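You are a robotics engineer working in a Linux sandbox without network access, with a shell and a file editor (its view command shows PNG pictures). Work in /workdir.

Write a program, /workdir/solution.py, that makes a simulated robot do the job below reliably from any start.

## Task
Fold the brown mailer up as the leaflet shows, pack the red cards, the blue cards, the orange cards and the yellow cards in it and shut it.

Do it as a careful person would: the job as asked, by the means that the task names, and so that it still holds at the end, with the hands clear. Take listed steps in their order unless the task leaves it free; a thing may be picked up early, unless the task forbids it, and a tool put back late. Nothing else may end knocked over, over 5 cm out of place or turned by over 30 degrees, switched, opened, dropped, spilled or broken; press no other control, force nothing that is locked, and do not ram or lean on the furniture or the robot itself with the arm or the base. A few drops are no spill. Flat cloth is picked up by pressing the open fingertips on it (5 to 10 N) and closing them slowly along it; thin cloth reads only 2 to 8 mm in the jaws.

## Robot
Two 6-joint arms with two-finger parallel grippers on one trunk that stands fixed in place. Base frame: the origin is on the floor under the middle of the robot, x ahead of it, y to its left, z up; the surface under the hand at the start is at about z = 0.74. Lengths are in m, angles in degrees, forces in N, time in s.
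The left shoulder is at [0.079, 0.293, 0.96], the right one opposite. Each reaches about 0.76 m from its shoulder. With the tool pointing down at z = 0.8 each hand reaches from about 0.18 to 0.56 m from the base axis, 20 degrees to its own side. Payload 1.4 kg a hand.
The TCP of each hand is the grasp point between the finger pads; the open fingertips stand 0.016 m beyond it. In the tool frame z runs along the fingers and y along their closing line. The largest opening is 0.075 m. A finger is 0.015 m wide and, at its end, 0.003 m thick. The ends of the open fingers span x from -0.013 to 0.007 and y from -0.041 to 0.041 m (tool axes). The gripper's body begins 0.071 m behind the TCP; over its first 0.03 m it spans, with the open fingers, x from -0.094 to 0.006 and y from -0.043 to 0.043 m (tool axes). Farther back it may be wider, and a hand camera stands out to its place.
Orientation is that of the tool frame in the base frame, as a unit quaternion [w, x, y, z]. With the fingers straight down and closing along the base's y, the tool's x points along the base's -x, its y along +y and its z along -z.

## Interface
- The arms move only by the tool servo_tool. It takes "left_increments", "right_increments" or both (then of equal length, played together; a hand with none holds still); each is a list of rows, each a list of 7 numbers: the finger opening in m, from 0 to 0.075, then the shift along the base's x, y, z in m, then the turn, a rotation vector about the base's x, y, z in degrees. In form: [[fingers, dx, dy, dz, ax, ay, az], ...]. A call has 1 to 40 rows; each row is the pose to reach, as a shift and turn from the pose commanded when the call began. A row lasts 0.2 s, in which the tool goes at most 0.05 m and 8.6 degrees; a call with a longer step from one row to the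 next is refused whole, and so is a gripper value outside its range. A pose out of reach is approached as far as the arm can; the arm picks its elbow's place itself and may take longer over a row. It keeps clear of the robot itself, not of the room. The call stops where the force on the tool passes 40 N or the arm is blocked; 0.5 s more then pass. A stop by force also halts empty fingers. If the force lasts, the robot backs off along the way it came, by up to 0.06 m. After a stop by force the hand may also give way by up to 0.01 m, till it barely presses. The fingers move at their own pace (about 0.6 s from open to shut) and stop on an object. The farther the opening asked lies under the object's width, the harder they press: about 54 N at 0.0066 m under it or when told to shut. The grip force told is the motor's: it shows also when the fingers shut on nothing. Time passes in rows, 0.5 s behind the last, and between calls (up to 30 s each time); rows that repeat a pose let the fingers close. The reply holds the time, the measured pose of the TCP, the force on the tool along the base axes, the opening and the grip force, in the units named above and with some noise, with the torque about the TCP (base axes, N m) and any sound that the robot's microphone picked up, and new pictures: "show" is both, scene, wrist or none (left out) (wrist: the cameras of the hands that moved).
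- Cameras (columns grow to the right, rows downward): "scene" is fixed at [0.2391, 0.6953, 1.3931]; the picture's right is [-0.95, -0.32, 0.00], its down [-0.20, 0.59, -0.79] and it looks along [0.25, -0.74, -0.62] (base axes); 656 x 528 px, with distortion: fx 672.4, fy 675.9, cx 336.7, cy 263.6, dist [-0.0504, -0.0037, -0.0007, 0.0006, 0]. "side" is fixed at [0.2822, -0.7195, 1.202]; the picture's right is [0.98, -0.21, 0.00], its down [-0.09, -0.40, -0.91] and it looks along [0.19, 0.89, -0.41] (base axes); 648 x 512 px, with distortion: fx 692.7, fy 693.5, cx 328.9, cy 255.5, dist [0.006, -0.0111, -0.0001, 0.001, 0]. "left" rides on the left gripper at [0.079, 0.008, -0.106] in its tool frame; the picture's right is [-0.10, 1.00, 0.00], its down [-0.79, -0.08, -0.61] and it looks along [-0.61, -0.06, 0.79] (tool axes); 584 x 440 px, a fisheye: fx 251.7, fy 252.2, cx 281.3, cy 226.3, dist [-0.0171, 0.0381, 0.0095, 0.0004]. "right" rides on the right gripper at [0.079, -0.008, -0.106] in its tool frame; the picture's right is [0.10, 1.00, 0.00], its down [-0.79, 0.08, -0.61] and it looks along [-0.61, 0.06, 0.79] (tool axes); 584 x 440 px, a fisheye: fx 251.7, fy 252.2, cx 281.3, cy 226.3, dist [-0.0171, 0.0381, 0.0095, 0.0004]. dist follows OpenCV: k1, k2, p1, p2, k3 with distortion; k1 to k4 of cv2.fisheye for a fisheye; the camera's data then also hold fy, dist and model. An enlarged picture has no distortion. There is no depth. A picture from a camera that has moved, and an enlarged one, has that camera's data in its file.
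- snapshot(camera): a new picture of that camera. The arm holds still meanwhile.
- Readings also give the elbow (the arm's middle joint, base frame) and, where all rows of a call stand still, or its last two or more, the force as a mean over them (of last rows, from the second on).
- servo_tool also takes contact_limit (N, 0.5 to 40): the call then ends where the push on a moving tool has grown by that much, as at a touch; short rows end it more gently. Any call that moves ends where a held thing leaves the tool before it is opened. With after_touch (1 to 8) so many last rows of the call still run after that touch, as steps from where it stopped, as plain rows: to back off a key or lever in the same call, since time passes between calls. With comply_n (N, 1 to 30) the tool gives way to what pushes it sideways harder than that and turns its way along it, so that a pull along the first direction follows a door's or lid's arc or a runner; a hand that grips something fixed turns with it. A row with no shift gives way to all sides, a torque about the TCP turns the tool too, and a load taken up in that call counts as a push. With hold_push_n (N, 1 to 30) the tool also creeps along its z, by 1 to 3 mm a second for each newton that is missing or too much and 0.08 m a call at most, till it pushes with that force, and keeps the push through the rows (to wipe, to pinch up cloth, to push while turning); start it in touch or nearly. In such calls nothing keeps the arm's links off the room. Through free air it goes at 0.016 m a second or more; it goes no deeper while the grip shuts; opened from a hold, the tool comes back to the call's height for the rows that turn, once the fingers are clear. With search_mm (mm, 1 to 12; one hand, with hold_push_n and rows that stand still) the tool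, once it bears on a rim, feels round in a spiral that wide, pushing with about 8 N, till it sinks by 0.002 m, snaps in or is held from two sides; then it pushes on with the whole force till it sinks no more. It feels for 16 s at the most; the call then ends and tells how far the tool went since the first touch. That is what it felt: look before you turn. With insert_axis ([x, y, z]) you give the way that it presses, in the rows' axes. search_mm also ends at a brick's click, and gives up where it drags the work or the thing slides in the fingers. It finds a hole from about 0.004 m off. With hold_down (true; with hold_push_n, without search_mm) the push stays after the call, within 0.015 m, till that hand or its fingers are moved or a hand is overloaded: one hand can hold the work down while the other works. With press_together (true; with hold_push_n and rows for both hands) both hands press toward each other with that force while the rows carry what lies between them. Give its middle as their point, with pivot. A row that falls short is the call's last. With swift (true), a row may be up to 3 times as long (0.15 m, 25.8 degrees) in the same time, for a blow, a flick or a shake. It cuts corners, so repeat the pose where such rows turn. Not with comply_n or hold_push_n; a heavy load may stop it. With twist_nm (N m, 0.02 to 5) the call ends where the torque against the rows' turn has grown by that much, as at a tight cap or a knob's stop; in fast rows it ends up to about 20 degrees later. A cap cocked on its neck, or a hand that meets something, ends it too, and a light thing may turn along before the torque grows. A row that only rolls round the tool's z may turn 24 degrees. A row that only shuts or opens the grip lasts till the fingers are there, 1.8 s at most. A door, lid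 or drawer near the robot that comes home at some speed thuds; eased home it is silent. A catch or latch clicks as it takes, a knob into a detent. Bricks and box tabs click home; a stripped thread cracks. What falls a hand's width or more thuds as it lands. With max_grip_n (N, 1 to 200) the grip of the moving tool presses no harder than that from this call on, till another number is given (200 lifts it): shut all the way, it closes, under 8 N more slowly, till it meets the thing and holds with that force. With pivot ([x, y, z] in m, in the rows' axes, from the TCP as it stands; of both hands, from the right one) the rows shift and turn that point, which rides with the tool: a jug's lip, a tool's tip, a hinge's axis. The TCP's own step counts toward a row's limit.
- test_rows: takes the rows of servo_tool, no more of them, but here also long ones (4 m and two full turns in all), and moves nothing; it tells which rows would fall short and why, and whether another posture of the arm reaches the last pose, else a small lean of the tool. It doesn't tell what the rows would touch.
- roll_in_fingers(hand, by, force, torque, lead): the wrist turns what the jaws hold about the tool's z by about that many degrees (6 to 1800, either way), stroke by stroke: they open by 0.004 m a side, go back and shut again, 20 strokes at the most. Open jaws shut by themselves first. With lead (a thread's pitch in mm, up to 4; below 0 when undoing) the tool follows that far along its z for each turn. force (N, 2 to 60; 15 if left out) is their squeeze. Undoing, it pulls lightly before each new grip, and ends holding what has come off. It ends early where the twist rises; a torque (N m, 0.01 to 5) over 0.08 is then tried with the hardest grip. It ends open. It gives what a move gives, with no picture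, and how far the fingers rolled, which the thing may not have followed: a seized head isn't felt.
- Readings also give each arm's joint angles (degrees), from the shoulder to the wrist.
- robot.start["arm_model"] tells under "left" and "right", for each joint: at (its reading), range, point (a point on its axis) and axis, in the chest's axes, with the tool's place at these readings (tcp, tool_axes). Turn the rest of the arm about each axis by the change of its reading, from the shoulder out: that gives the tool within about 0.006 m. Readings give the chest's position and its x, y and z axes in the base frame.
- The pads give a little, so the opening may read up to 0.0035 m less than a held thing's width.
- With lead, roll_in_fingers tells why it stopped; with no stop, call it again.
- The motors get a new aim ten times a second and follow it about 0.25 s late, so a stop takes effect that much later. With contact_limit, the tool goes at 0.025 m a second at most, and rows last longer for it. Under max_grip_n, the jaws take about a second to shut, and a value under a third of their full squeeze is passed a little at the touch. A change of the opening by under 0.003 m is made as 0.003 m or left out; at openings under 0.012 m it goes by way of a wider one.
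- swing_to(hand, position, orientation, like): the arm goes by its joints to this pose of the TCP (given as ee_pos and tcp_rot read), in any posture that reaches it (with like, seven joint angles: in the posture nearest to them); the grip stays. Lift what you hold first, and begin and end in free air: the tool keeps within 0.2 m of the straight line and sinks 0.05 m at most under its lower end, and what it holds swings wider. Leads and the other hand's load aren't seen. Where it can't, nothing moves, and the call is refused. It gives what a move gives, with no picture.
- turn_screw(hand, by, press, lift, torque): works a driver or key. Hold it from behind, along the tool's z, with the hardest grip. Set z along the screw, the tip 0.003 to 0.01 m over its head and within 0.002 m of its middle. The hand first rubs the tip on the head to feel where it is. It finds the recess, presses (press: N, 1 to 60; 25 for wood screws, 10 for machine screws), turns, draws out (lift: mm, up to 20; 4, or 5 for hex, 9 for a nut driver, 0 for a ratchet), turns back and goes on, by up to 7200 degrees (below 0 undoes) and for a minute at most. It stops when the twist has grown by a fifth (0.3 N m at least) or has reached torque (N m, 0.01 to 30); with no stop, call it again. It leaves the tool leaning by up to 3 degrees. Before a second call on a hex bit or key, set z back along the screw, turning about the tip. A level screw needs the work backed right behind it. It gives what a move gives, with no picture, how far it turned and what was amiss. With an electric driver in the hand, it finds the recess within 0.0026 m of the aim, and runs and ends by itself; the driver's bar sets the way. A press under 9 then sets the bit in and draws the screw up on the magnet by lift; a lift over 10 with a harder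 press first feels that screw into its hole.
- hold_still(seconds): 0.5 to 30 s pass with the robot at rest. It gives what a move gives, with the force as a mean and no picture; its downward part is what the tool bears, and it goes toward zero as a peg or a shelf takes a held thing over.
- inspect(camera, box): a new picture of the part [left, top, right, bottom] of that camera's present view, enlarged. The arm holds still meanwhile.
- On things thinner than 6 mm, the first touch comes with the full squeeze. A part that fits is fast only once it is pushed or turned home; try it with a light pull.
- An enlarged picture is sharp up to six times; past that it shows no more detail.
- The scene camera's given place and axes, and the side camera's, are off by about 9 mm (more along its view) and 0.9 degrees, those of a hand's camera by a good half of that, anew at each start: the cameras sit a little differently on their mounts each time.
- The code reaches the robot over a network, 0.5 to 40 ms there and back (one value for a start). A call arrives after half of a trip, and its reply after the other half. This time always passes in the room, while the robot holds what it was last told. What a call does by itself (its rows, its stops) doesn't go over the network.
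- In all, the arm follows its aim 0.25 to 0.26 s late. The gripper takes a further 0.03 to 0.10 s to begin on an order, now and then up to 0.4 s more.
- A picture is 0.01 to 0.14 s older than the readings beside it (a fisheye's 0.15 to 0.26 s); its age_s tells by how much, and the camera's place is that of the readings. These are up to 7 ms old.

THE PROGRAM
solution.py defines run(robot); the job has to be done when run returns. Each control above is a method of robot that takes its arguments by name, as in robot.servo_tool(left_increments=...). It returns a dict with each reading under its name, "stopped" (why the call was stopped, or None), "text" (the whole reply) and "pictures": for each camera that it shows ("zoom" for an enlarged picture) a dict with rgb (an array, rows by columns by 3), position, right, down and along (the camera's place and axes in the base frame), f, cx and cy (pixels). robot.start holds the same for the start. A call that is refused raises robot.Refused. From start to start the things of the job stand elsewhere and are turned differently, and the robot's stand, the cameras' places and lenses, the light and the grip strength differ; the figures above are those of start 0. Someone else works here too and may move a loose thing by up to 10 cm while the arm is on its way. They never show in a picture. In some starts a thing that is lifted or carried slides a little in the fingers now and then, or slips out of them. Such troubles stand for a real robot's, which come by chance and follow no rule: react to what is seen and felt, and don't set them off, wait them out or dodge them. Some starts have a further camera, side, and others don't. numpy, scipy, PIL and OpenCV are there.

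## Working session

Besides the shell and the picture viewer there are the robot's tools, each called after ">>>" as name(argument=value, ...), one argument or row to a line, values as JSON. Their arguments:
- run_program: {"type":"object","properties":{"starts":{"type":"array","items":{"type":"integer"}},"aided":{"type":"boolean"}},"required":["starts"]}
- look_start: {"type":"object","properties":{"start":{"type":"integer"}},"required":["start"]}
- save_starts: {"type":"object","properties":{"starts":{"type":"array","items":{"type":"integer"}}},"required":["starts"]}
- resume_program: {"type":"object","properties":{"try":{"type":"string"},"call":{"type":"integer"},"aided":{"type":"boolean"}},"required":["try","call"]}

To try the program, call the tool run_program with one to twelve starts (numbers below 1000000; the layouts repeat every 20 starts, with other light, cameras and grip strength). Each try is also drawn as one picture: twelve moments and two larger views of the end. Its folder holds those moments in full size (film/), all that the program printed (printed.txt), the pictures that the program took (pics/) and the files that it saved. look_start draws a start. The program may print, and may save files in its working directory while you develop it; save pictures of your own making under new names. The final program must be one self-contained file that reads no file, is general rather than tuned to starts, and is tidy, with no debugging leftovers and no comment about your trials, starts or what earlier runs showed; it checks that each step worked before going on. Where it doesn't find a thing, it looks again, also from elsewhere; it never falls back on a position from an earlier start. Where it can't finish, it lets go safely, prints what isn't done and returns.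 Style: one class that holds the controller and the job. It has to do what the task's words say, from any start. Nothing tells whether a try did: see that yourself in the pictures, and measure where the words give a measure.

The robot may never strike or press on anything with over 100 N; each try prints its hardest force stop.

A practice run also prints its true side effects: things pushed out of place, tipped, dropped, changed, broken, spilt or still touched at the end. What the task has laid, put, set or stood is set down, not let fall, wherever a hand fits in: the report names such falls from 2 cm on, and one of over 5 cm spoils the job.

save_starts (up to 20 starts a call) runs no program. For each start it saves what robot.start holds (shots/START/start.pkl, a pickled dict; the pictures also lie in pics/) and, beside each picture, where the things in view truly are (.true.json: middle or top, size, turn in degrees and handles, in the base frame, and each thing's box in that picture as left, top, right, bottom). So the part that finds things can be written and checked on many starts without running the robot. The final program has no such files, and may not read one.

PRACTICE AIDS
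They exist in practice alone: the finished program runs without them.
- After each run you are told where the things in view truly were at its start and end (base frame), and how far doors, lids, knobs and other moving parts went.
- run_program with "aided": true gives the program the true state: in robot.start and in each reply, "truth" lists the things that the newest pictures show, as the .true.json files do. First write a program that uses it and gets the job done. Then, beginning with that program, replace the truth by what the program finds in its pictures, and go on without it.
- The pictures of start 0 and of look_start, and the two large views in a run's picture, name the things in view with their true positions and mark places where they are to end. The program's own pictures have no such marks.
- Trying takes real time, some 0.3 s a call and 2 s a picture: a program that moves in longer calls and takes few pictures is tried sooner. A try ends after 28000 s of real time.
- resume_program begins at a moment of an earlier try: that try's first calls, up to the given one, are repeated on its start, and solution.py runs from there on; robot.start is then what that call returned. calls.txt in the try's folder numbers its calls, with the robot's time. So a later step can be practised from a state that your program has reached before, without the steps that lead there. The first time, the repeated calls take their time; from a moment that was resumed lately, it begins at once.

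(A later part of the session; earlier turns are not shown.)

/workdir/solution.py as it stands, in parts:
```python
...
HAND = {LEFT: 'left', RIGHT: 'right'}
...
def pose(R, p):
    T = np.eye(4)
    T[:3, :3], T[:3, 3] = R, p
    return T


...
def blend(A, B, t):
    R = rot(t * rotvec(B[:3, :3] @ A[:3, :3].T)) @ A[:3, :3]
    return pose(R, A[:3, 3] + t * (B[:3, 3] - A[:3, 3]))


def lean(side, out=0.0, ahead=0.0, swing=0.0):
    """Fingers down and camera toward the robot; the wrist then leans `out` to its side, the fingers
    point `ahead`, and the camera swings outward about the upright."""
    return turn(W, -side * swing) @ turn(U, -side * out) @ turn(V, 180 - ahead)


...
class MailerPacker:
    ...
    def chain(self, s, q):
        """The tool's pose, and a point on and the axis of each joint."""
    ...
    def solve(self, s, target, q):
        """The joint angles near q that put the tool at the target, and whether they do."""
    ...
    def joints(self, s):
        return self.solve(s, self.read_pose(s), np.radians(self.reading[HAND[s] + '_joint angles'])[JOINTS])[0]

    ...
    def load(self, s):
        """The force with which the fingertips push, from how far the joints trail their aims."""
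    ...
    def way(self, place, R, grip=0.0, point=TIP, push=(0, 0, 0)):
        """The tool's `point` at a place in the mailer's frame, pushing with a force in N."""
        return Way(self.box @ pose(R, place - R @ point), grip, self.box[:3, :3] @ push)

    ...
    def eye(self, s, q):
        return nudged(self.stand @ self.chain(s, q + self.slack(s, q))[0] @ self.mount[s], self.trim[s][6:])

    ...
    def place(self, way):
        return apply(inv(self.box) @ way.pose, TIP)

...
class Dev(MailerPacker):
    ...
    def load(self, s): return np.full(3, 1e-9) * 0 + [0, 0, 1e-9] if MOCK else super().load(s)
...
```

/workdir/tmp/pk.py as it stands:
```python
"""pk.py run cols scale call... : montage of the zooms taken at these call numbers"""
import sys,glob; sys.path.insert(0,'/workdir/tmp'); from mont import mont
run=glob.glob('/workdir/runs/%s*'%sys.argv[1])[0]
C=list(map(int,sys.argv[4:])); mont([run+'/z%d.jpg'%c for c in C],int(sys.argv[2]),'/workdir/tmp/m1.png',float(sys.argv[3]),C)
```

```bash
cd /workdir; head -52 runs/088_start5/printed.txt | cut -c1-200; python3 tmp/pk.py 088 4 0.5 859 860 862 863 874 875 878 879
```

```text
#591 look 0.48 at [414.  -8.] 3 err [-0.7  0.1] -0.1 
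#601 look 0.51 at [408. -10.] 3 err [-0.7 -0.3] 0.1 
#611 look 0.49 at [406. -11.] 3 err [-0.1 -0. ] 0.0 
pinch 63.6 45.6 34.5
#627 look 0.53 at [415. -28.] 2 err [-0.3 -0.4] -0.3 iL 22(-2)
  B oL 10/0.6(-1,1) 21/1.1(-1,1) 32=18,11,48/1.4(-2,1) 46/1.1(2,2) 59/1.1(4,3) 68=60,8,40/0.9(3,3) 75/0.8(3,5) 83/0.3(0,6)
[24.9 96.8 87.5] [ 0.1 -0.4 -1.3] [-17.2 -31.1   2.2] 0.0 []
#643 t1011 risen: oL 74 off [-0.1 -0. ] 0.1 tilt 0
[26.4 78.3 52.4] [ 0.8 -0.1 -9.2] [-17.2 -31.    2.1] 0.0 []
#646 t1014 over: iL 114 oL 84 tL 12 off [-0. -0.] 0.0 tilt 0
[26.3 78.3 52.4] [ 0.8 -0.2 -9.2] [-16.2  62.2  76.1] 42.0 []
#649 t1021 above: lid -78 off [-0.1 -0.1] -0.0 tilt 0
[29.9 77.  57.2] [ 0.3  0.2 -1.3] [-14.5  65.3  21.8] 29.1 []
#652 t1024 down: iL 139 oL 90 off [4.1 1.2] 1.5 tilt 0
NOTE 653 ['stopped in row 4 (right hand): the held thing left the tool; the commanded pose is now the measured one']
NOTE 654 ['stopped in row 1 (right hand): the held thing left the tool; the commanded pose is now the measured one']
[31.8 78.3 56. ] [ 0.1 -0.2 -3.3] [-11.7  88.8  18.7] 8.1 []
#658 t1030 press 3: iL 122 tL 57 off [4.  2.9] -0.6 tilt 0
[31.3 78.3 50.8] [ -0.2   0.8 -15.8] [-11.7  88.9  18.7] 8.1 []
#661 t1032 press 16:  off [4.  2.9] -0.6 tilt 0
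[29.1 78.8 47.5] [ -0.1   0.9 -19.5] [-11.6  86.4  17.8] 12.3 []
#664 t1034 press 20: iL 108 tL 70 off [4. 3.] -0.6 tilt 0
[28.7 79.2 45.7] [ -0.1   1.1 -25.6] [-11.7  86.4  17.8] 12.3 []
#667 t1035 press 26:  off [4. 3.] -0.6 tilt 0
[26.9 79.9 40.7] [ -0.5   1.8 -29.7] [-11.7  86.4  17.8] 12.3 []
#670 t1037 press 31:  off [4. 3.] -0.6 tilt 0
[31.9 77.1 54.1] [-0.4  0.9 -2.4] [-13.6  88.   11.2] 8.7 []
#673 t1039 press 3: iL 110 off [4.3 2.8] -0.4 tilt 0
[31.2 78.1 49.6] [ -0.4   1.1 -15.3] [-13.7  88.   11.2] 8.7 []
#676 t1041 press 16:  off [4.  2.8] -0.6 tilt 0
NOTE 677 ['heard: click, click']
[30.1 78.7 46.5] [ -0.4   1.3 -19. ] [-13.6  86.5  11.3] 11.8 ['click', 'click']
#679 t1042 press 20: iL 96 tL 84 off [4.  2.9] -0.6 tilt 1
#688 look 0.39 at [424. -24.] 4 err [-0.3  0.3] 0.1 lid -76 iL 95(-5) tL 84(+6)
== checkpoint side2 call 688
pick red 1 22 [ 1.3 -1.8]
opening 44.8
opening 44.8
inside ('red', [35.0, 37.0], 0)
NOTE 707 ['left hand out of reach, approached as far as the arm can: row 1 (row 1: joint 4 at its end (1 is at the shoulder); short by 0.01 m and 0.0 degrees)']
STOPPED a pose is out of reach
#715 look 0.39 at [423. -25.] 4 err [-1.2 -0.6] 0.2 wL 96(+2) flap 102 wR 97(+1) lid -76
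pick blue -1 22 [0.4 0.4]
opening 44.8
opening 44.8
inside ('red', [34.0, 42.0], 0) ('blue', [34.0, -37.0], 0)
NOTE 736 ['right hand out of reach, approached as far as the arm can: row 1 (row 1: joint 4 at its end (1 is at the shoulder); short by 0.009 m and 0.0 degrees)']
STOPPED a pose is out of reach
NOTE 738 ['right hand out of reach, approached as far as the arm can: row 3 (row 3: joint 4 at its end (1 is at the shoulder); short by 0.008 m and 0.0 degrees)']
NOTE 740 ['right hand out of reach, approached as far as the arm can: row 2 (row 2: joint 4 at its end (1 is at the shoulder); short by 0.014 m and 0.0 degrees)']
NOTE 742 ['right hand out of reach, approached as far as the arm can: row 1 (row 1: joint 4 at its end (1 is at the shoulder); short by 0.006 m and 1.0 degrees)']
#748 look 0.40 at [422. -23.] 4 err [-2.5  1.3] 0.3 wL 96(+1) flap 102 wR 97(+1) lid -76
```

View /workdir/tmp/m1.png

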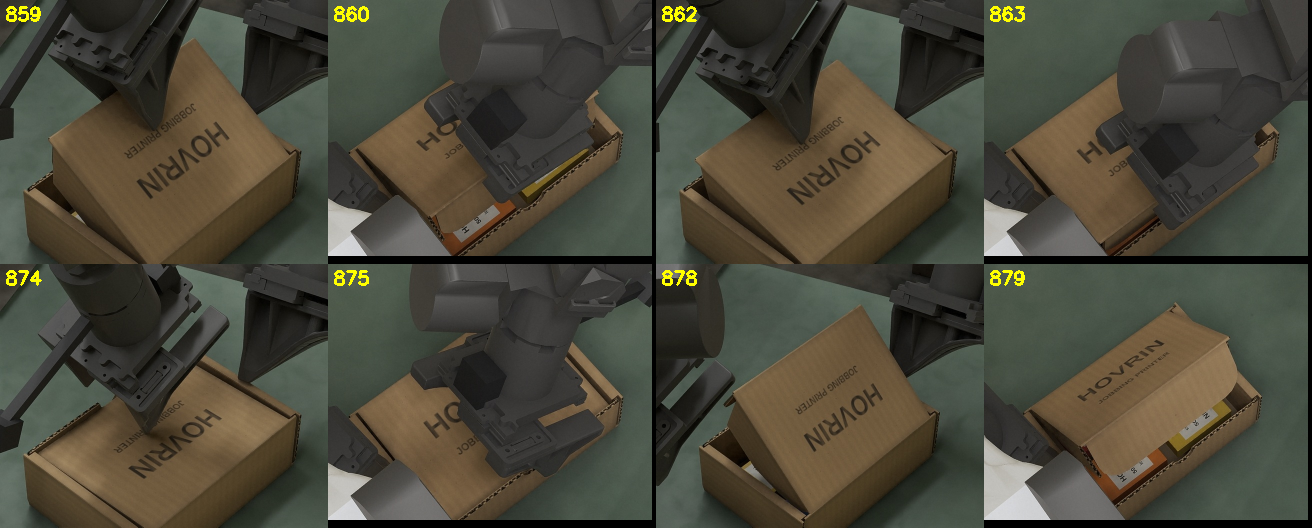

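```bash
cd /workdir; for f in $(grep -l "later\|shut:" runs/0[3-7]*/printed.txt); do echo "== $f"; grep -h "flap\|shut\|later\|press\|click" $f | tail -14 | cut -c1-170; done 2>/dev/null | tail -60
```

```text
== runs/058_start14/printed.txt
#230 t745 above: back 91 beR 90 feR 90 flap 104 front 87 iR 108 lid -76 oR 90 tR 70 wR 103 off [-1.   1.1  0. ] -1.1 tilt 0
#234 t748 shut: back 88 beL 83 beR 90 feR 90 front 87 iR 110 lid -84 oR 90 tR 70 wR 103 off [-4.  -0.9  0. ] 1.2 tilt 0
#237 t751 press 12: back 83 beL 83 beR 90 feR 90 front 87 iR 110 lid -84 oR 90 tR 70 wR 103 off [-4.  -0.9  0. ] 1.2 tilt 1
#240 t752 press 16: back 83 beL 83 beR 90 feR 90 front 87 iR 110 lid -84 oR 90 tR 70 wR 103 off [-3.9 -0.9  0. ] 1.4 tilt 1
#243 t754 press 20: back 83 beL 83 beR 90 feR 90 front 87 iR 110 lid -84 oR 90 tR 70 wR 103 off [-3.9 -1.1  0. ] 1.4 tilt 1
#246 t755 press 24: back 83 beL 83 beR 90 feR 90 front 87 iR 110 lid -84 oR 90 tR 70 wR 103 off [-3.6 -1.2  0. ] 1.5 tilt 1
#249 t756 press 28: back 83 beL 83 beR 90 feR 90 front 87 iR 110 lid -84 oR 90 tR 70 wR 103 off [-3.3 -1.1  0. ] 1.4 tilt 1
== runs/065_start14/printed.txt
#284 t808 half shut: feL 90 flap 103 front 89 iL 98 lid -5 oL 90 tL 83 tR 82 wL 89 wR 103 off [-8.9 -2.   0. ] -4.3 tilt 1
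#297 t819 pressed: beR 90 feL 90 iL 96 iR 98 oL 90 oR 90 tL 83 tR 82 wL 85 wR 103 off [-68.2  41.2   0. ] 0.6 tilt 0
#300 t820 pressed: beR 90 feL 90 iL 96 iR 98 oL 90 oR 90 tL 83 tR 82 wL 85 wR 103 off [-68.2  41.2   0. ] 0.6 tilt 0
#304 t854 shut: back 91 beR 90 feL 90 iL 96 lid -32 oL 90 tL 83 tR 82 wL 85 wR 103 off [-65.8  45.5   0. ] 1.6 tilt 0
== checkpoint shut call 304
== runs/066_start14/printed.txt
#296 t815 half shut: feL 90 flap 112 front 89 iL 97 iR 98 lid 33 oL 90 tL 84 tR 82 wL 89 wR 103 off [-1.9  1.   0. ] -1.3 tilt 1
#300 t820 closing: back 91 beR 90 feL 90 flap 104 iL 96 iR 98 lid 19 oL 90 tL 84 tR 82 wR 103 off [-49.9  11.1   0. ] -17.9 tilt 0
#303 t822 closing: back 91 beR 90 feL 90 flap 104 iL 96 iR 98 lid 17 oL 90 tL 84 tR 82 wR 103 off [-67.7  17.1   0. ] -20.9 tilt 0
#312 t827 pressed: back 91 beR 90 feL 90 iL 96 iR 98 lid 10 oL 90 oR 90 tL 84 tR 82 wR 103 off [-86.2  24.6   0. ] -25.0 tilt 0
#315 t828 pressed: back 91 beR 90 feL 90 iL 96 iR 98 oL 90 oR 90 tL 84 tR 82 wL 89 wR 103 off [-86.2  24.6   0. ] -25.0 tilt 0
#318 t832 shut: beR 90 feL 90 flap 104 iL 96 iR 98 lid 10 oL 90 tL 84 tR 82 wL 89 wR 103 off [-86.3  25.1   0. ] -24.9 tilt 0
#321 t862 later: beR 90 feL 90 flap 104 iL 96 iR 98 lid 10 oL 90 tL 84 tR 82 wL 89 wR 103 off [-86.3  25.1   0. ] -24.9 tilt 0
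== checkpoint shut call 321
== runs/067_start14/printed.txt
    (front unseen)     (back unseen) #294 t815 raised: beR 90 feL 90 flap 103 front 89 iL 97 lid 20 oL 90 tL 84 tR 82 wL 89 wR 103 off [0. 4. 0.] 0.6 tilt 2
#300 t854 locate: beR 90 feL 90 flap 103 iL 96 oL 90 oR 90 tL 84 tR 82 wL 89 wR 103 off [-1.2  4.3  0. ] 0.0 tilt 0
#308 t861 on ridge: back 91 beR 90 flap 103 iR 98 lid 2 oL 90 tL 84 tR 82 wL 89 wR 103 off [-0.1  0.1  0. ] 0.0 tilt 0
#311 t864 closing: back 91 beR 90 flap 103 iR 98 lid 12 oR 90 tL 84 tR 82 wL 89 wR 103 off [-31.    1.1   0. ] -2.4 tilt 0
#314 t866 closing: back 91 beR 90 flap 103 iL 96 iR 98 lid 18 oR 90 tL 84 tR 82 wL 89 wR 103 off [-51.    3.6   0. ] -3.3 tilt 0
#317 t867 closing: back 91 beR 90 flap 103 iR 98 lid 30 oR 90 tL 84 tR 82 wL 89 wR 103 off [-57.1   4.4   0. ] -3.4 tilt 0
#320 t869 closing: back 91 beR 90 flap 103 iR 98 lid 48 oR 90 tL 84 tR 82 wL 89 wR 103 off [-57.8   4.8   0. ] -3.2 tilt 0
#323 t870 closing: back 91 beR 90 flap 103 iR 98 lid 69 oR 90 tL 84 tR 82 wL 89 wR 103 off [-57.8   4.8   0. ] -3.2 tilt 0
#326 t872 pressed: back 91 beR 90 flap 103 front 89 iR 98 lid 83 oR 90 tR 82 wL 89 wR 103 off [-59.1  -1.1   0. ] -3.8 tilt 0
#329 t874 pressed: back 91 beR 90 flap 103 front 89 iR 98 lid 92 oR 90 tR 82 wL 89 wR 103 off [-60.4  -6.4   0. ] -3.6 tilt 0
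#332 t880 shut: beR 90 feL 90 feR 90 iL 96 iR 98 oL 90 oR 90 tL 84 tR 82 wL 89 wR 103 off [-66.9   5.5   0. ] -3.5 tilt 0
#335 t910 later: beR 90 feL 90 feR 90 iL 96 iR 98 oL 90 oR 90 tL 84 tR 82 wL 89 wR 103 off [-66.9   5.5   0. ] -3.5 tilt 0
== checkpoint shut call 335
== runs/071_start14/printed.txt
#315 t726 raised: beL 90 feL 90 flap 85 front 89 iL 86 lid 20 oL 90 tL 94 wL 89 wR 103 off [-4.8  4.9  0. ] -1.4 tilt 0
#319 t731 locate: beL 90 feL 90 flap 85 iL 87 lid -1 oL 90 tL 93 tR 82 wL 89 wR 103 off [-4.6  5.9  0. ] -0.9 tilt 0
    (front unseen)     (back unseen) #330 t739 locate: back 91 beL 90 feL 90 flap 85 iL 87 lid -1 oL 90 tL 93 wL 89 wR 103 off [-0.3 -0.   0. ] -0.2 tilt 0
    (front unseen) #335 t744 bent: beL 90 feL 90 flap 77 iL 87 lid 81 oL 90 tL 93 tR 82 wL 89 wR 103 off [0.3 0.  0. ] 0.2 tilt 0
    (flap unseen) == checkpoint bent call 341
#345 t785 bent in: beL 90 feL 90 flap 112 front 90 iL 87 lid 62 oL 90 tL 93 wL 89 wR 103 off [0. 0. 0.] 0.0 tilt 0
#348 t787 entered: beL 90 feL 90 flap 115 front 90 iL 87 lid 76 oL 90 tL 93 wL 89 wR 103 off [0. 0. 0.] 0.0 tilt 0
#351 t789 let go: beL 90 feL 90 flap 99 front 90 iL 87 lid 78 oL 90 tL 93 wL 89 wR 103 off [0. 0. 0.] 0.0 tilt 0
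#354 t791 press 5: beL 90 feL 90 flap 89 front 89 iL 87 lid 91 oL 90 tL 93 wL 89 wR 103 off [0. 0. 0.] 0.0 tilt 0
#357 t792 press 9: beL 90 feL 90 flap 89 front 89 iL 87 lid 91 oL 90 tL 93 wL 89 wR 103 off [0. 0. 0.] 0.0 tilt 0
#360 t794 press 14: beL 90 feL 90 flap 89 front 89 iL 87 lid 91 oL 90 tL 93 wL 89 wR 103 off [0. 0. 0.] 0.0 tilt 0
#364 t830 shut: back 91 beL 90 feL 90 flap 89 front 89 iL 87 lid 91 oL 90 tL 93 wL 89 off [-0.  0.  0.] -0.0 tilt 0
#367 t861 later: back 91 beL 90 feL 90 flap 89 front 89 iL 87 lid 91 oL 90 tL 93 wL 89 off [-0.1 -0.1  0. ] 0.2 tilt 0
```

```bash
cd /workdir; ls; ls tmp | head -80 | tr '\n' ' '; ls notes* 2>/dev/null
```

```text
__pycache__
b.sh
dev
full.sh
mk.sh
pics
runs
shots
solution.py
src
start0
tmp
a.txt a1.pkl b.txt before.txt built.txt busy.py c1.py c10.py c11.py c2.py c3.py c4.py c5.py c6.py c7.py c8.py c9.py ck_A.pkl ck_B.pkl ck_above.pkl ck_astride.pkl ck_back.pkl ck_corner.pkl ck_earheld.pkl ck_ears.pkl ck_flap.pkl ck_flat.pkl ck_front.pkl ck_home.pkl ck_inner.pkl ck_lid.pkl ck_over.pkl ck_pressed.pkl ck_right.pkl ck_rolled.pkl ck_slid.pkl ck_up.pkl ck_wings.pkl col2.pkl ears.txt env.py f1.py f2.py fing.pkl fp.py fr.pkl geo.py id.pkl k1.py k2.py lay.png lay.py lf.py lf2.py log.pkl m1.png m2.png maps mockall.sh mont.py o1.txt o2.txt off.py old_back.txt pk.py r1.png r2.png rect.py sing.py src_old v1.pkl v1.py v2.py v3.py v4.py v5.py v6.py v7.py w1.pkl w1.py 
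```

```bash
cd /workdir; grep -h "short by" runs/*/printed.txt | sed 's/[0-9.]\+ m and.*//' | sed 's/^[^[]*\[//' | sort | uniq | grep -v ": row [0-9]* (" | head -5; cat > tmp/li.py <<'P'
import sys,pickle; sys.path.insert(0,'/workdir')
from solution import *
d,n=pickle.load(open('runs/088_start5/ck_side2.pkl','rb'))
j=Dev.__new__(Dev); j.__dict__.update(d); self=j
for y in (-55,0,70):
  j.box=pose(np.eye(3),[395,y,741.5])
  for s in HAND:
    for out,ah,sw,h in ((0,0,25,235),(0,15,25,235),(0,20,40,225),(10,15,25,225)):
        q=j.joints(s); way=self.way((-20, 0, h), lean(s, out, ah, sw), 75, self.mount[s][:3, 3])
        for t in np.linspace(0,1,8): q,ok=j.solve(s,blend(j.chain(s,q)[0],way.pose,t),q)
        print(y,s,out,ah,sw,j.place(way),np.degrees(q),ok)
P
python3 tmp/li.py | sed -n '1,8p;17,24p'
```

```text
left hand would fall short: row 6, 7, 8, 9 (row 6: joint 4 at its end (1 is at the shoulder); short by 
left hand would fall short: row 6, 7, 8, 9, 10, 11, 12, 13, 14 (row 6: the arm would meet the robot's body; short by 
right hand would fall short: row 25, 26, 27, 28, 29, 30, 31, 32, 33, 34, 35, 36, 37, 38, 39 (row 25: the arm would meet the other arm; short by 
-55 1 0 0 25 [ 50.9 -41.6 111.2] [44.4 80.2  4.  95.8 90.  19.4] False
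-55 1 0 15 25 [ 77.4 -54.  136.6] [45.  72.6 12.1 81.2 95.1 19.4] False
-55 1 0 20 40 [ 66.4 -82.6 136.7] [47.8 66.3 25.  68.9 92.7  7.3] False
-55 1 10 15 25 [ 70.3 -69.4 129.5] [43.5 68.9 21.4 72.3 85.6 20.5] False
-55 -1 0 0 25 [ 51.7  42.8 113.5] [35.7 72.7 14.9 92.4 90.  10.7] False
-55 -1 0 15 25 [ 77.7  54.9 139.1] [36.1 53.7 44.9 66.6 92.9 10.8] True
-55 -1 0 20 40 [ 66.2  83.4 139.2] [39.2 48.4 55.4 56.2 89.7 -0.7] True
-55 -1 10 15 25 [ 70.7  69.9 132. ] [34.4 51.6 51.3 60.6 82.9 11.7] True
70 1 0 0 25 [ 50.9 -41.6 111.2] [34.3 68.5 23.3 88.2 90.   9.3] True
70 1 0 15 25 [ 77.4 -54.  136.6] [34.7 50.  52.2 62.9 92.5  9.4] True
70 1 0 20 40 [ 66.4 -82.6 136.7] [37.8 45.4 61.3 53.4 89.3 -2.1] True
70 1 10 15 25 [ 70.3 -69.4 129.5] [32.9 48.6 57.2 57.8 82.5 10.3] True
70 -1 0 0 25 [ 51.7  42.8 113.5] [45.4 79.4  5.7 94.9 90.  20.4] False
70 -1 0 15 25 [ 77.7  54.9 139.1] [46.1 70.3 17.1 78.6 95.3 20.4] False
70 -1 0 20 40 [ 66.2  83.4 139.2] [48.8 71.6 14.4 74.1 93.   8.3] False
70 -1 10 15 25 [ 70.7  69.9 132. ] [44.6 66.5 26.4 69.6 85.9 21.6] False
```

```bash
cd /workdir && ls && wc -l src/* && cat b.sh full.sh
```

```text
__pycache__
b.sh
dev
full.sh
mk.sh
pics
runs
shots
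solution.py
src
start0
tmp
  168 src/00_head.py
  259 src/05_vision.py
    8 src/08_class.py
  184 src/10_arm.py
  123 src/20_look.py
  195 src/25_pack.py
  491 src/30_fold.py
  129 src/90_dev.py
    1 src/cfg.json
   10 src/x1.txt
 1568 total
#!/bin/bash
# usage: b.sh 'json cfg'
cd /workdir/src && echo "$1" > cfg.json && cat [0-8]*.py 90_dev.py > ../solution.py && python3 -m py_compile ../solution.py
#!/bin/bash
# full.sh truth [first step index] [last] [resume json]
python3 - "$@" <<'P'
import sys,json,subprocess
S=["j.find_blank()","j.survey(j.calibrate())","j.look()","@cal","j.arrange()","@arr","j.crease((\"wing\", LEFT), 83, partial(j.crease_wing, LEFT), 155)","@wing","j.crease_lid()","@lid","j.crease_walls()","@walls","j.crease_ears()","@ears","j.build_side(RIGHT,1)","@side1","j.build_side(LEFT,0)","@side2","j.pack_all()","@packed","j.close_box()","@end"]
a=sys.argv[1:]; cfg={}
if a[0]=='mock': S=["print(j.robot._r.tag);j.survey(0)"]+S[2:]
else: cfg['truth']=int(a[0])
if len(a)>1 and a[1]!='-': S=S[:S.index('@'+a[1])+1]
if len(a)>2: S=S[S.index('@'+a[3])+1:]; cfg['resume']=a[2:4]
subprocess.run(['./b.sh',json.dumps({**cfg,'steps':S})])
P
```

```bash
cd /workdir && cat src/00_head* src/05_vision*
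```

```text
"""Folds a roll-end mailer, packs four packs of cards in it and shuts it.

Lengths are in mm and angles in degrees, except joint angles (radians). The mailer's frame has its
origin in the middle of the base panel, u toward the lid, v to the left and w up.
"""
import re
from collections import namedtuple
from contextlib import suppress
from functools import partial
from itertools import islice

import cv2
import numpy as np
from scipy.optimize import least_squares, minimize
from scipy.spatial.transform import Rotation

LEFT, RIGHT = 1, -1
HAND = {LEFT: 'left', RIGHT: 'right'}
JOINTS = [0, 1, 3, 4, 5, 6]
U, V, W = np.eye(3)

SERVO_GIVE = np.radians([0.72, 0.72, 0.72, 5.3, 5.3, 5.3])  # per N m
DRIVE_GIVE = np.radians([0.0, 0.04, 0.14, 0.5, 0.5, 0.5])  # per N m, unseen by the encoders
JOINT_LAG = np.radians([0.12, 0.3, 0.25, 0.2, 0.23, 0.14])  # from friction
BACKLASH = np.radians([0.12, 0, 0, 0, 0, 0])
LINK_WEIGHT = 9.81 * np.array([0.2, 1.47, 0.98, 0.47, 0.40, 0.75])
TIP = np.array([-3.0, 0.0, 16.0])
CORNER = np.array([3.0, 0.0, 16.0])  # of the fingertip, on the camera's side
# Balls that hold the gripper's body and its camera: x, y, z in the tool's frame, and the radius.
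BULK = np.array([(90, 0, -118, 18), (45, 0, -125, 8), (-44, 0, -105, 28), (-44, 0, -135, 28), (-88, 0, -66, 10),
                 (-3, 38, -85, 10), (-3, -38, -85, 10), (-78, 35, -88, 10), (-78, -35, -88, 10)], float)
JOINT_MARGIN = np.radians([6, 6, 20, 6, 6, 6])
HALF = 1.5  # half the card's thickness
COLOURS = 'red', 'blue', 'orange', 'yellow'
PACK = np.array([34, 22.5, 9])  # half of a pack's size
TILTS = 22, 30, 10, 37, 0, -12  # of the hand along a pack that it takes
DRAG_TILTS = (0, 25, 0), (0, 42, 0), (0, 25, 70), (-35, 20, 90), (20, 52, 0), (-20, 52, 25)
PACKING_TILTS = 22, 28, 16  # of the hand, that keep it clear of the box's side walls
REACHES = 16, 12, 8, 6, 4, 3, 2, 2  # pixels searched for an edge, round by round
TABLE = 740.0
CELL = 4.0
GRID = np.stack(np.meshgrid(np.arange(80, 880, CELL), np.arange(-520, 520, CELL), TABLE, indexing='ij'), -1)[:, :, 0]

# Where a hand looks at the flat blank from: x, y, height, and how it leans out, ahead and swings.
LOOKOUTS = [(360, 230, 130, 40, 10, 0), (400, 160, 110, 0, -25, -55), (290, 0, 130, -15, -15, -55),
            (290, -30, 160, 0, 42, 0), (290, 150, 160, -25, 42, 0), (360, 160, 110, 55, 42, 30),
            (330, 80, 110, 0, -25, 115), (480, 80, 160, -15, 5, 115), (380, 120, 140, 0, 20, 80),
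            (440, 230, 110, -25, 42, 60), (440, 270, 170, 0, 15, 0), (300, 290, 170, 0, 5, 0)]

View = namedtuple('View', 'picture maps eye play')
Way = namedtuple('Way', 'pose grip push at', defaults=[np.zeros(3), TIP])
Panel = namedtuple('Panel', 'parent axis point outline')


def sin(a):
    return np.sin(np.radians(a))


def cos(a):
    return np.cos(np.radians(a))


def unit(v):
    return np.asarray(v, float) / np.linalg.norm(v)


def rot(v):
    return cv2.Rodrigues(np.asarray(v, float))[0]


def turn(axis, angle):
    return rot(np.asarray(axis) * np.radians(angle))


def rotvec(R):
    return Rotation.from_matrix(R).as_rotvec()


def pose(R, p):
    T = np.eye(4)
    T[:3, :3], T[:3, 3] = R, p
    return T


def inv(T):
    return pose(T[:3, :3].T, -T[:3, :3].T @ T[:3, 3])


def hinge(axis, point, radians):
    R = rot(np.asarray(axis) * radians)
    return pose(R, point - R @ point)


def apply(T, P):
    return np.asarray(P, float) @ T[:3, :3].T + T[:3, 3]


def blend(A, B, t):
    R = rot(t * rotvec(B[:3, :3] @ A[:3, :3].T)) @ A[:3, :3]
    return pose(R, A[:3, 3] + t * (B[:3, 3] - A[:3, 3]))


def lean(side, out=0.0, ahead=0.0, swing=0.0):
    """Fingers down and camera toward the robot; the wrist then leans `out` to its side, the fingers
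    point `ahead`, and the camera swings outward about the upright."""
    return turn(W, -side * swing) @ turn(U, -side * out) @ turn(V, 180 - ahead)


def inside(outline, P):
    x, y = P[:, 0, None], P[:, 1, None]
    a, b = outline, np.roll(outline, -1, 0)
    cross = (b[:, 0] - a[:, 0]) * (y - a[:, 1]) / (b[:, 1] - a[:, 1] + 1e-12) + a[:, 0]
    return (((a[:, 1] > y) != (b[:, 1] > y)) & (x < cross)).sum(1) % 2 == 1


def finger_points(grip, which=(1, -1)):
    """Points on the fingers' faces, in the tool's frame."""
    h = np.r_[np.arange(0, 40, 1.0), np.arange(40, 79, 3.0)][:, None]
    back = np.interp(h, [0, 48, 60, 66], [-9, -50, -72, -92])
    x = back + (3.5 - back) * np.linspace(0, 1, 7)
    thick = np.interp(h, [0, 26, 65], [2.5, 7, 23])
    faces = [np.broadcast_arrays(x, k * (grip / 2 + t), TIP[2] - h) for k in which for t in (0, thick)]
    return np.concatenate([np.stack(f, -1).reshape(-1, 3) for f in faces])


def blank_panels():
    panels = {}

    def add(name, parent, axis, point, outline):
        panels[name] = Panel(parent, axis, np.array(point, float), np.array(outline, float))

    def mirror(points):
        return [(u, -v) for u, v in points][::-1]

    notch = [(-121.7 + 11 * cos(a), 11 * sin(a)) for a in np.linspace(90, -90, 7)]
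    corner = [(278 + 20 * cos(a), 57 + 20 * sin(a)) for a in np.linspace(0, 90, 5)] + [(246.6, 77)]
    ear = [(67.3, 90), (120, 90), (117, 126), (104, 148.7), (71, 148.7), (67.3, 145)]
    half = [(61.2, 158.1), (58.5, 213.2), (46, 213.2), (43.5, 216.6), (24, 216.6), (21.5, 213.2)]
    wing = [(124, 82), (240, 82), (224, 130), (177, 130), (160, 122.3), (143, 111), (131, 98)]
    add('base', None, V, (0, 0, 0), [(-64, -93.3), (64, -93.3), (64, 93.3), (-64, 93.3)])
    add('front', 'base', V, (-64, 0, 0), [(-64, -90), (-64, 90), (-121.7, 90)] + notch + [(-121.7, -90)])
    add('back', 'base', -V, (64, 0, 0), [(64, -90), (122.3, -90), (122.3, 90), (64, 90)])
    add('lid', 'back', -V, (122.3, 0, 0), [(122.3, -82), (246.6, -82), (246.6, 82), (122.3, 82)])
    add('flap', 'lid', -V, (246.6, 0, 0), mirror(corner) + corner)
    for s in HAND:
        for name, parent, v, outline in (
                ('back ear', 'back', 90, ear),
                ('front ear', 'front', 90, [(-u, v) for u, v in ear][::-1]),
                ('outer', 'base', 93.3, [(-65.5, 93.3), (65.5, 93.3), (65.5, 151.3), (-65.5, 151.3)]),
                ('top', ('outer', s), 151.3, [(-61.5, 151.3), (61.5, 151.3), (61.2, 158.1), (-61.2, 158.1)]),
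                ('inner', ('top', s), 158.1, half + [(-u, v) for u, v in half][::-1]),
                ('wing', 'lid', 82, wing)):
            add((name, s), parent, s * U, (0, s * v, 0), outline if s > 0 else mirror(outline))
    return panels


PANELS = blank_panels()
BUILT = {**dict.fromkeys(list(PANELS)[1:], 90.0), 'lid': -72.0}


def panel_poses(angles):
    """Where each panel's flat coordinates lie in the mailer's frame, for these crease angles."""
    poses = {None: np.eye(4)}
    for name, p in PANELS.items():
        poses[name] = poses[p.parent] @ hinge(p.axis, p.point, np.radians(angles.get(name, 0)))
    return poses


def rim(outline, step=5):
    """Points along an outline, and the outward direction at each."""
    points, normals = [], []
    for a, b in zip(outline, np.roll(outline, -1, 0)):
        count = max(1, round(np.linalg.norm(b - a) / step))
        normal = unit([b[1] - a[1], a[0] - b[0]])
        points += [a + (b - a) * (i + 0.5) / count for i in range(count)]
        normals += [-normal if inside(outline, ((a + b) / 2 + normal)[None])[0] else normal] * count
    return np.c_[points, np.zeros(len(points))], np.c_[normals, np.zeros(len(points))]


RIM, RIM_OUT = map(np.concatenate, zip(*(rim(p.outline) for p in PANELS.values())))
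RIM_PANEL = np.concatenate([[i] * len(rim(p.outline)[0]) for i, p in enumerate(PANELS.values())])


def frames(box, angles):
    poses = panel_poses(angles)
    return box @ np.array([poses[name] for name in PANELS])


def carried(poses, P):
    return np.einsum('nij,nj->ni', poses[:, :3, :3], P) + poses[:, :3, 3]


def first_hit(poses, eye, P, own):
    """How far behind each point the ray from the eye meets a panel other than the point's own."""
    behind = np.full(len(P), np.inf)
    for i, (T, panel) in enumerate(zip(poses, PANELS.values())):
        e, Q = apply(inv(T), eye), apply(inv(T), P)
        t = e[2] / (e[2] - Q[:, 2] + 1e-9)
        hit = e + t[:, None] * (Q - e)
        near = np.flatnonzero((own != i) & (t > 0) & (hit[:, :2] > panel.outline.min(0)).all(1) & (hit[:, :2] < panel.outline.max(0)).all(1))
        near = near[inside(panel.outline, hit[near])]
        behind[near] = np.minimum(behind[near], (t[near] - 1) * np.linalg.norm(Q[near] - e, axis=1))
    return behind


def visible_rim(poses, eye, panels):
    """Of these panels' faces toward the eye, the rim points that show: their numbers and flat coordinates."""
    index = np.flatnonzero(np.isin(RIM_PANEL, panels))
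    own = RIM_PANEL[index]
    T = poses[own]
    facing = ((eye - carried(T, RIM[index])) * T[:, :3, 2]).sum(1) / np.linalg.norm(eye - carried(T, RIM[index]), axis=1)
    flat = RIM[index] + HALF * np.sign(facing)[:, None] * W
    shows = (np.abs(facing) > 0.15) & (first_hit(poses, eye, carried(T, flat - 3.5 * RIM_OUT[index]), own) > 0)
    for beyond in (1, 3):
        shows &= first_hit(poses, eye, carried(T, RIM[index] + beyond * RIM_OUT[index]), own) > 2.5
    return index[shows], flat[shows]


def project(picture, P):
    """The pixels of points in the camera's frame."""
    fisheye = picture.get('model') == 'fisheye'
    radius = np.hypot(P[..., 0], P[..., 1]) + 1e-9
    angle = np.minimum(np.arctan2(radius, P[..., 2]), 1.4 if fisheye else 0.85)
    t = angle if fisheye else np.tan(angle)
    t = t * np.polyval([*list(picture.get('dist', []))[:4 if fisheye else 2][::-1], 1], t * t)
    focal = picture['f'], picture.get('fy', picture['f'])
    return P[..., :2] * (t / radius)[..., None] * focal + (picture['cx'], picture['cy'])


def sample(image, pixels):
    return cv2.remap(image, np.float32(pixels), None, cv2.INTER_LINEAR).astype(np.float32)


def camera_pose(picture):
    axes = Rotation.from_matrix(np.c_[picture['right'], picture['down'], picture['along']])
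    return pose(axes.as_matrix(), 1000 * np.array(picture['position']))


def materials(rgb):
    """A picture's masks of card, table and paper and of the packs' colours, and its shading."""
    r, g, b = cv2.GaussianBlur(rgb.astype(np.float32), (0, 0), 0.7).transpose(2, 0, 1)
    red, yellow = (r - g) / (r + g + 8), (g - b) / (g + b + 8)
    green = (red < 0.015) & (np.abs(yellow - 0.11) < 0.04) & (g > 50)
    red -= np.clip(np.median(np.append(red[green], -0.04)) + 0.04, -0.03, 0.035)
    orange = (red > np.where(r > 140, 0.16, 0.24)) & (yellow > 0.85 * red) & (yellow > 0.26)
    masks = dict(card=(red > 0.02) & (red < 0.24) & (yellow > 0.09) & (yellow < 0.22 + 0.9 * red) & (r > 25) & ~orange,
                 table=(red < 0.005) & (yellow > 0.02) & (yellow - red > 0.1) & (g > 25),
                 paper=(np.abs(red - 0.02) < 0.05) & (np.abs(yellow - 0.03) < 0.06) & (g > 130),
                 red=(red > 0.2) & (yellow < 0.65 * red), orange=orange,
                 yellow=(red > 0) & (red < 0.16) & (yellow > 0.22 + 0.9 * red),
                 blue=(red < -0.05) & (yellow < -0.04))
    return {'shade': np.log(r + 12), **{name: np.uint8(mask) for name, mask in masks.items()}}


def pixels(view, P):
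    return project(view.picture, apply(inv(view.eye), P))


def from_above(view, material, height):
    """A material's mask on the map's grid, at a height over the table."""
    return sample(view.maps[material], pixels(view, GRID + height * W))


def edge_evidence(view, poses, reach, panels=range(len(PANELS))):
    """Searches the picture across each visible rim point for the end of a plain card face. Gives the
    points' numbers and flat coordinates, their pixels and normals, and the evidence in half pixels."""
    index, flat = visible_rim(poses, view.eye[:3, 3], panels)
    T, out = poses[RIM_PANEL[index]], RIM_OUT[index]
    at, along, beyond = (pixels(view, carried(T, flat + d)) for d in (0, np.cross(out, W), out))
    normal = (along - at)[:, ::-1] * (1, -1)
    normal *= (np.sign((normal * (beyond - at)).sum(1)) / (np.linalg.norm(normal, axis=1) + 1e-9))[:, None]
    lines = at[:, None] + np.arange(-reach - 7, reach + 1.1, 0.5)[:, None] * normal[:, None]
    if not len(at):
        return index, flat, at, normal, np.zeros((0, 4 * reach + 1))
    shade, card, table = (sample(view.maps[name], lines) for name in ('shade', 'card', 'table'))
    step = np.abs(shade[:, 4:] - shade[:, :-4])
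    rough = np.max([step[:, i:i - 12] for i in range(7)], 0)
    evidence = np.tanh(np.maximum(0, step[:, 12:] - 1.2 * rough - 0.02) / 0.2)
    return index, flat, at, normal, (evidence - 0.3) * card[:, 8:-8] - 0.5 * table[:, 8:-8]


def support(views, box, angles, panels=range(len(PANELS)), reach=1):
    """For each rim point that the views should show, how well they do."""
    poses = frames(box, angles)
    return np.concatenate([edge_evidence(view, poses, reach, panels)[4].max(1) for view in views])


def nudged(T, x):
    return T @ pose(rot(np.radians(x[3:])), x[:3])


def refine(views, box, angles, play, loose, reaches):
    """Fits the mailer's place, the crease angles in `loose` and the cameras' poses to the pictures' edges.
    `play` and `loose` tell how far each may be off; gives all three anew."""
    spread = np.r_[play, list(loose.values()), np.ravel([np.repeat(view.play, 3) for view in views])]
    first = 3 + len(loose)

    def state(x):
        x = x * spread
        return (nudged(box, np.r_[x[:2], 0, 0, 0, x[2]]), {**angles, **{n: angles.get(n, 0) + d for n, d in zip(loose, x[3:])}},
                [view._replace(eye=nudged(view.eye, d)) for view, d in zip(views, x[first:].reshape(-1, 6))])

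    def offsets(x, matches):
        *mailer, seen = state(x)
        poses = frames(*mailer)
        return np.concatenate([((pixels(view, carried(poses[own], flat)) - target) * normal).sum(1)
                               for view, (own, flat, target, normal) in zip(seen, matches)])

    x = np.zeros(len(spread))
    for reach in reaches:
        *mailer, seen = state(x)
        matches = []
        for view in seen:
            index, flat, at, normal, evidence = edge_evidence(view, frames(*mailer), reach)
            shifts = np.linspace(-reach, reach, evidence.shape[1])
            peak = shifts[(evidence - 0.3 * np.abs(shifts) / reach).argmax(1)]
            weights = np.maximum(0, evidence) ** 2 * (np.abs(shifts - peak[:, None]) <= 1.5)
            good = weights.max(1) > 0.01
            target = at[good] + normal[good] * (weights[good] @ shifts / weights[good].sum(1))[:, None]
            matches.append((RIM_PANEL[index[good]], flat[good], target, normal[good]))
        error = offsets(x, matches)
        J = np.array([offsets(x + d, matches) - error for d in 1e-4 * np.eye(len(x))]).T / 1e-4
        step, scale = np.zeros(len(x)), max(0.7, reach / 4)
        for _ in range(6):
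            weights = 0.4 / scale ** 2 / (1 + ((error + J @ step) / scale) ** 2) ** 1.5
            step = -np.linalg.solve(J.T @ (J * weights[:, None]) + np.eye(len(x)), J.T @ (weights * error) + x)
        x += step
    return state(x)


def footprint(outlines):
    """A mask on the map's grid of what the hulls of these sets of points cover."""
    mask = np.zeros(GRID.shape[:2], np.uint8)
    for outline in outlines:
        cells = (np.asarray(outline)[:, 1::-1] - GRID[0, 0, 1::-1]) / CELL
        cv2.fillConvexPoly(mask, cv2.convexHull(np.int32(np.round(16 * cells))), 1, shift=4)
    return mask


def panel_corners(box, angles):
    return [apply(T, np.c_[p.outline, np.zeros(len(p.outline))]) for T, p in zip(frames(box, angles), PANELS.values())]


def grown(mask, by):
    """The mask grown by so many mm, or shrunk where that is below zero."""
    if by < 0:
        return ~grown(mask == 0, -by)
    return CELL * cv2.distanceTransform(np.uint8(mask == 0), cv2.DIST_L2, 5) <= by


def find_shape(views, box, angles, turns, within):
    """The mailer's rough place near the given one, from its shape against the table."""
    row, column = np.int32(np.round((box[:2, 3] - GRID[0, 0, :2]) / CELL))
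    n = int(within / CELL)
    seen = [np.pad(from_above(view, 'card', 2) - from_above(view, 'table', 2), n) for view in views]
    best = -np.inf, None
    for angle in turns:
        turned, scores = nudged(box, [0, 0, 0, 0, 0, angle]), 0
        for view, image in zip(views, seen):
            eye = view.eye[:3, 3]
            shape = footprint([eye + (P - eye) * (eye[2] - TABLE - 2) / np.maximum(eye[2] - P[:, 2:], 30) for P in panel_corners(turned, angles)])
            template = 0.4 * shape + 0.6 * (shape > grown(shape, -28)) - (grown(shape, 28) > shape)
            scores = scores + cv2.matchTemplate(image, np.float32(template), cv2.TM_CCORR)
        if scores.max() > best[0]:
            shift = CELL * (np.array(np.unravel_index(scores.argmax(), scores.shape)) - n)
            best = scores.max(), pose(np.eye(3), [*shift, 0]) @ turned
    return best[1]


def family(name):
    """The numbers of a panel and of all that hang on it."""
    return [list(PANELS).index(name)] + [i for child, p in PANELS.items() if p.parent == name for i in family(child)]


def scan_crease(views, box, angles, name, lowest, highest):
    """The angle of a crease at which the pictures show its panels' edges best."""
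    tried = np.arange(lowest, highest + 1, 2.5)
    scores = [support(views, box, {**angles, name: a}, family(name), 2).sum() for a in tried]
    return tried[np.argmax(scores - 0.03 * np.abs(tried - angles.get(name, 0)))]


def pack_corners(T):
    return apply(T, PACK * [(x, y, z) for z in (1, -1) for x, y in ((1, 1), (1, -1), (-1, -1), (-1, 1))])


def covered(packs, margin=0):
    return grown(footprint(map(pack_corners, packs)), margin)


def pack_pixels(views, colour, T):
    """Of the pixels that a pack at that pose covers: how many have its colour, its label's, and a wrong one."""
    counts = np.zeros(3)
    for view in views:
        hull = cv2.convexHull(np.float32(pixels(view, pack_corners(T))))[:, 0]
        low = np.maximum(np.int32(hull.min(0)) - 2, 0)
        window = np.s_[low[1]:max(0, int(hull[:, 1].max()) + 3), low[0]:max(0, int(hull[:, 0].max()) + 3)]
        part = {name: image[window] for name, image in view.maps.items()}
        wrong = 0.3 * part['card'] + sum(part[name] for name in ('table', *COLOURS) if name != colour)
        if wrong.size:
            mask = cv2.fillConvexPoly(np.zeros(wrong.shape, np.uint8), np.int32(16 * (hull - low)), 255, cv2.LINE_AA, 4) / 255
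            counts += [(mask * image).sum() for image in (part[colour], part['paper'], wrong)]
    return counts


def find_pack(views, colour, where):
    """The pose of the pack of that colour that lies flat within a mask of the map, or None."""
    tint, label = (sum(from_above(view, name, 18) for view in views) for name in (colour, 'paper'))
    tint, label = cv2.GaussianBlur(tint, (0, 0), 4), cv2.GaussianBlur(label, (0, 0), 2.5)
    likely = where * (tint + np.minimum(tint, label))
    spot = GRID[np.unravel_index(likely.argmax(), likely.shape)] + PACK[2] * W

    def at(x):
        return pose(turn(W, 2 * x[2]), spot + [x[0], x[1], 0])

    fits = [minimize(lambda x: pack_pixels(views, colour, at(x)) @ (-1, -0.7, 1), start, method='Nelder-Mead',
                     options=dict(initial_simplex=start + np.r_[np.zeros((1, 3)), 7 * np.eye(3)], xatol=0.2, fatol=2))
            for start in np.outer([0, 30, 60], W)]
    T = at(min(fits, key=lambda fit: fit.fun).x)
    tint, label, wrong = pack_pixels(views, colour, T)
    return T if tint > max(100, 1.2 * wrong, 0.4 * label) else None


def on_map(image, P):
    cells = np.clip(np.round((P[..., :2] - GRID[0, 0, :2]) / CELL).astype(int), 0, np.array(image.shape) - 1)
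    return image[cells[..., 0], cells[..., 1]]
```

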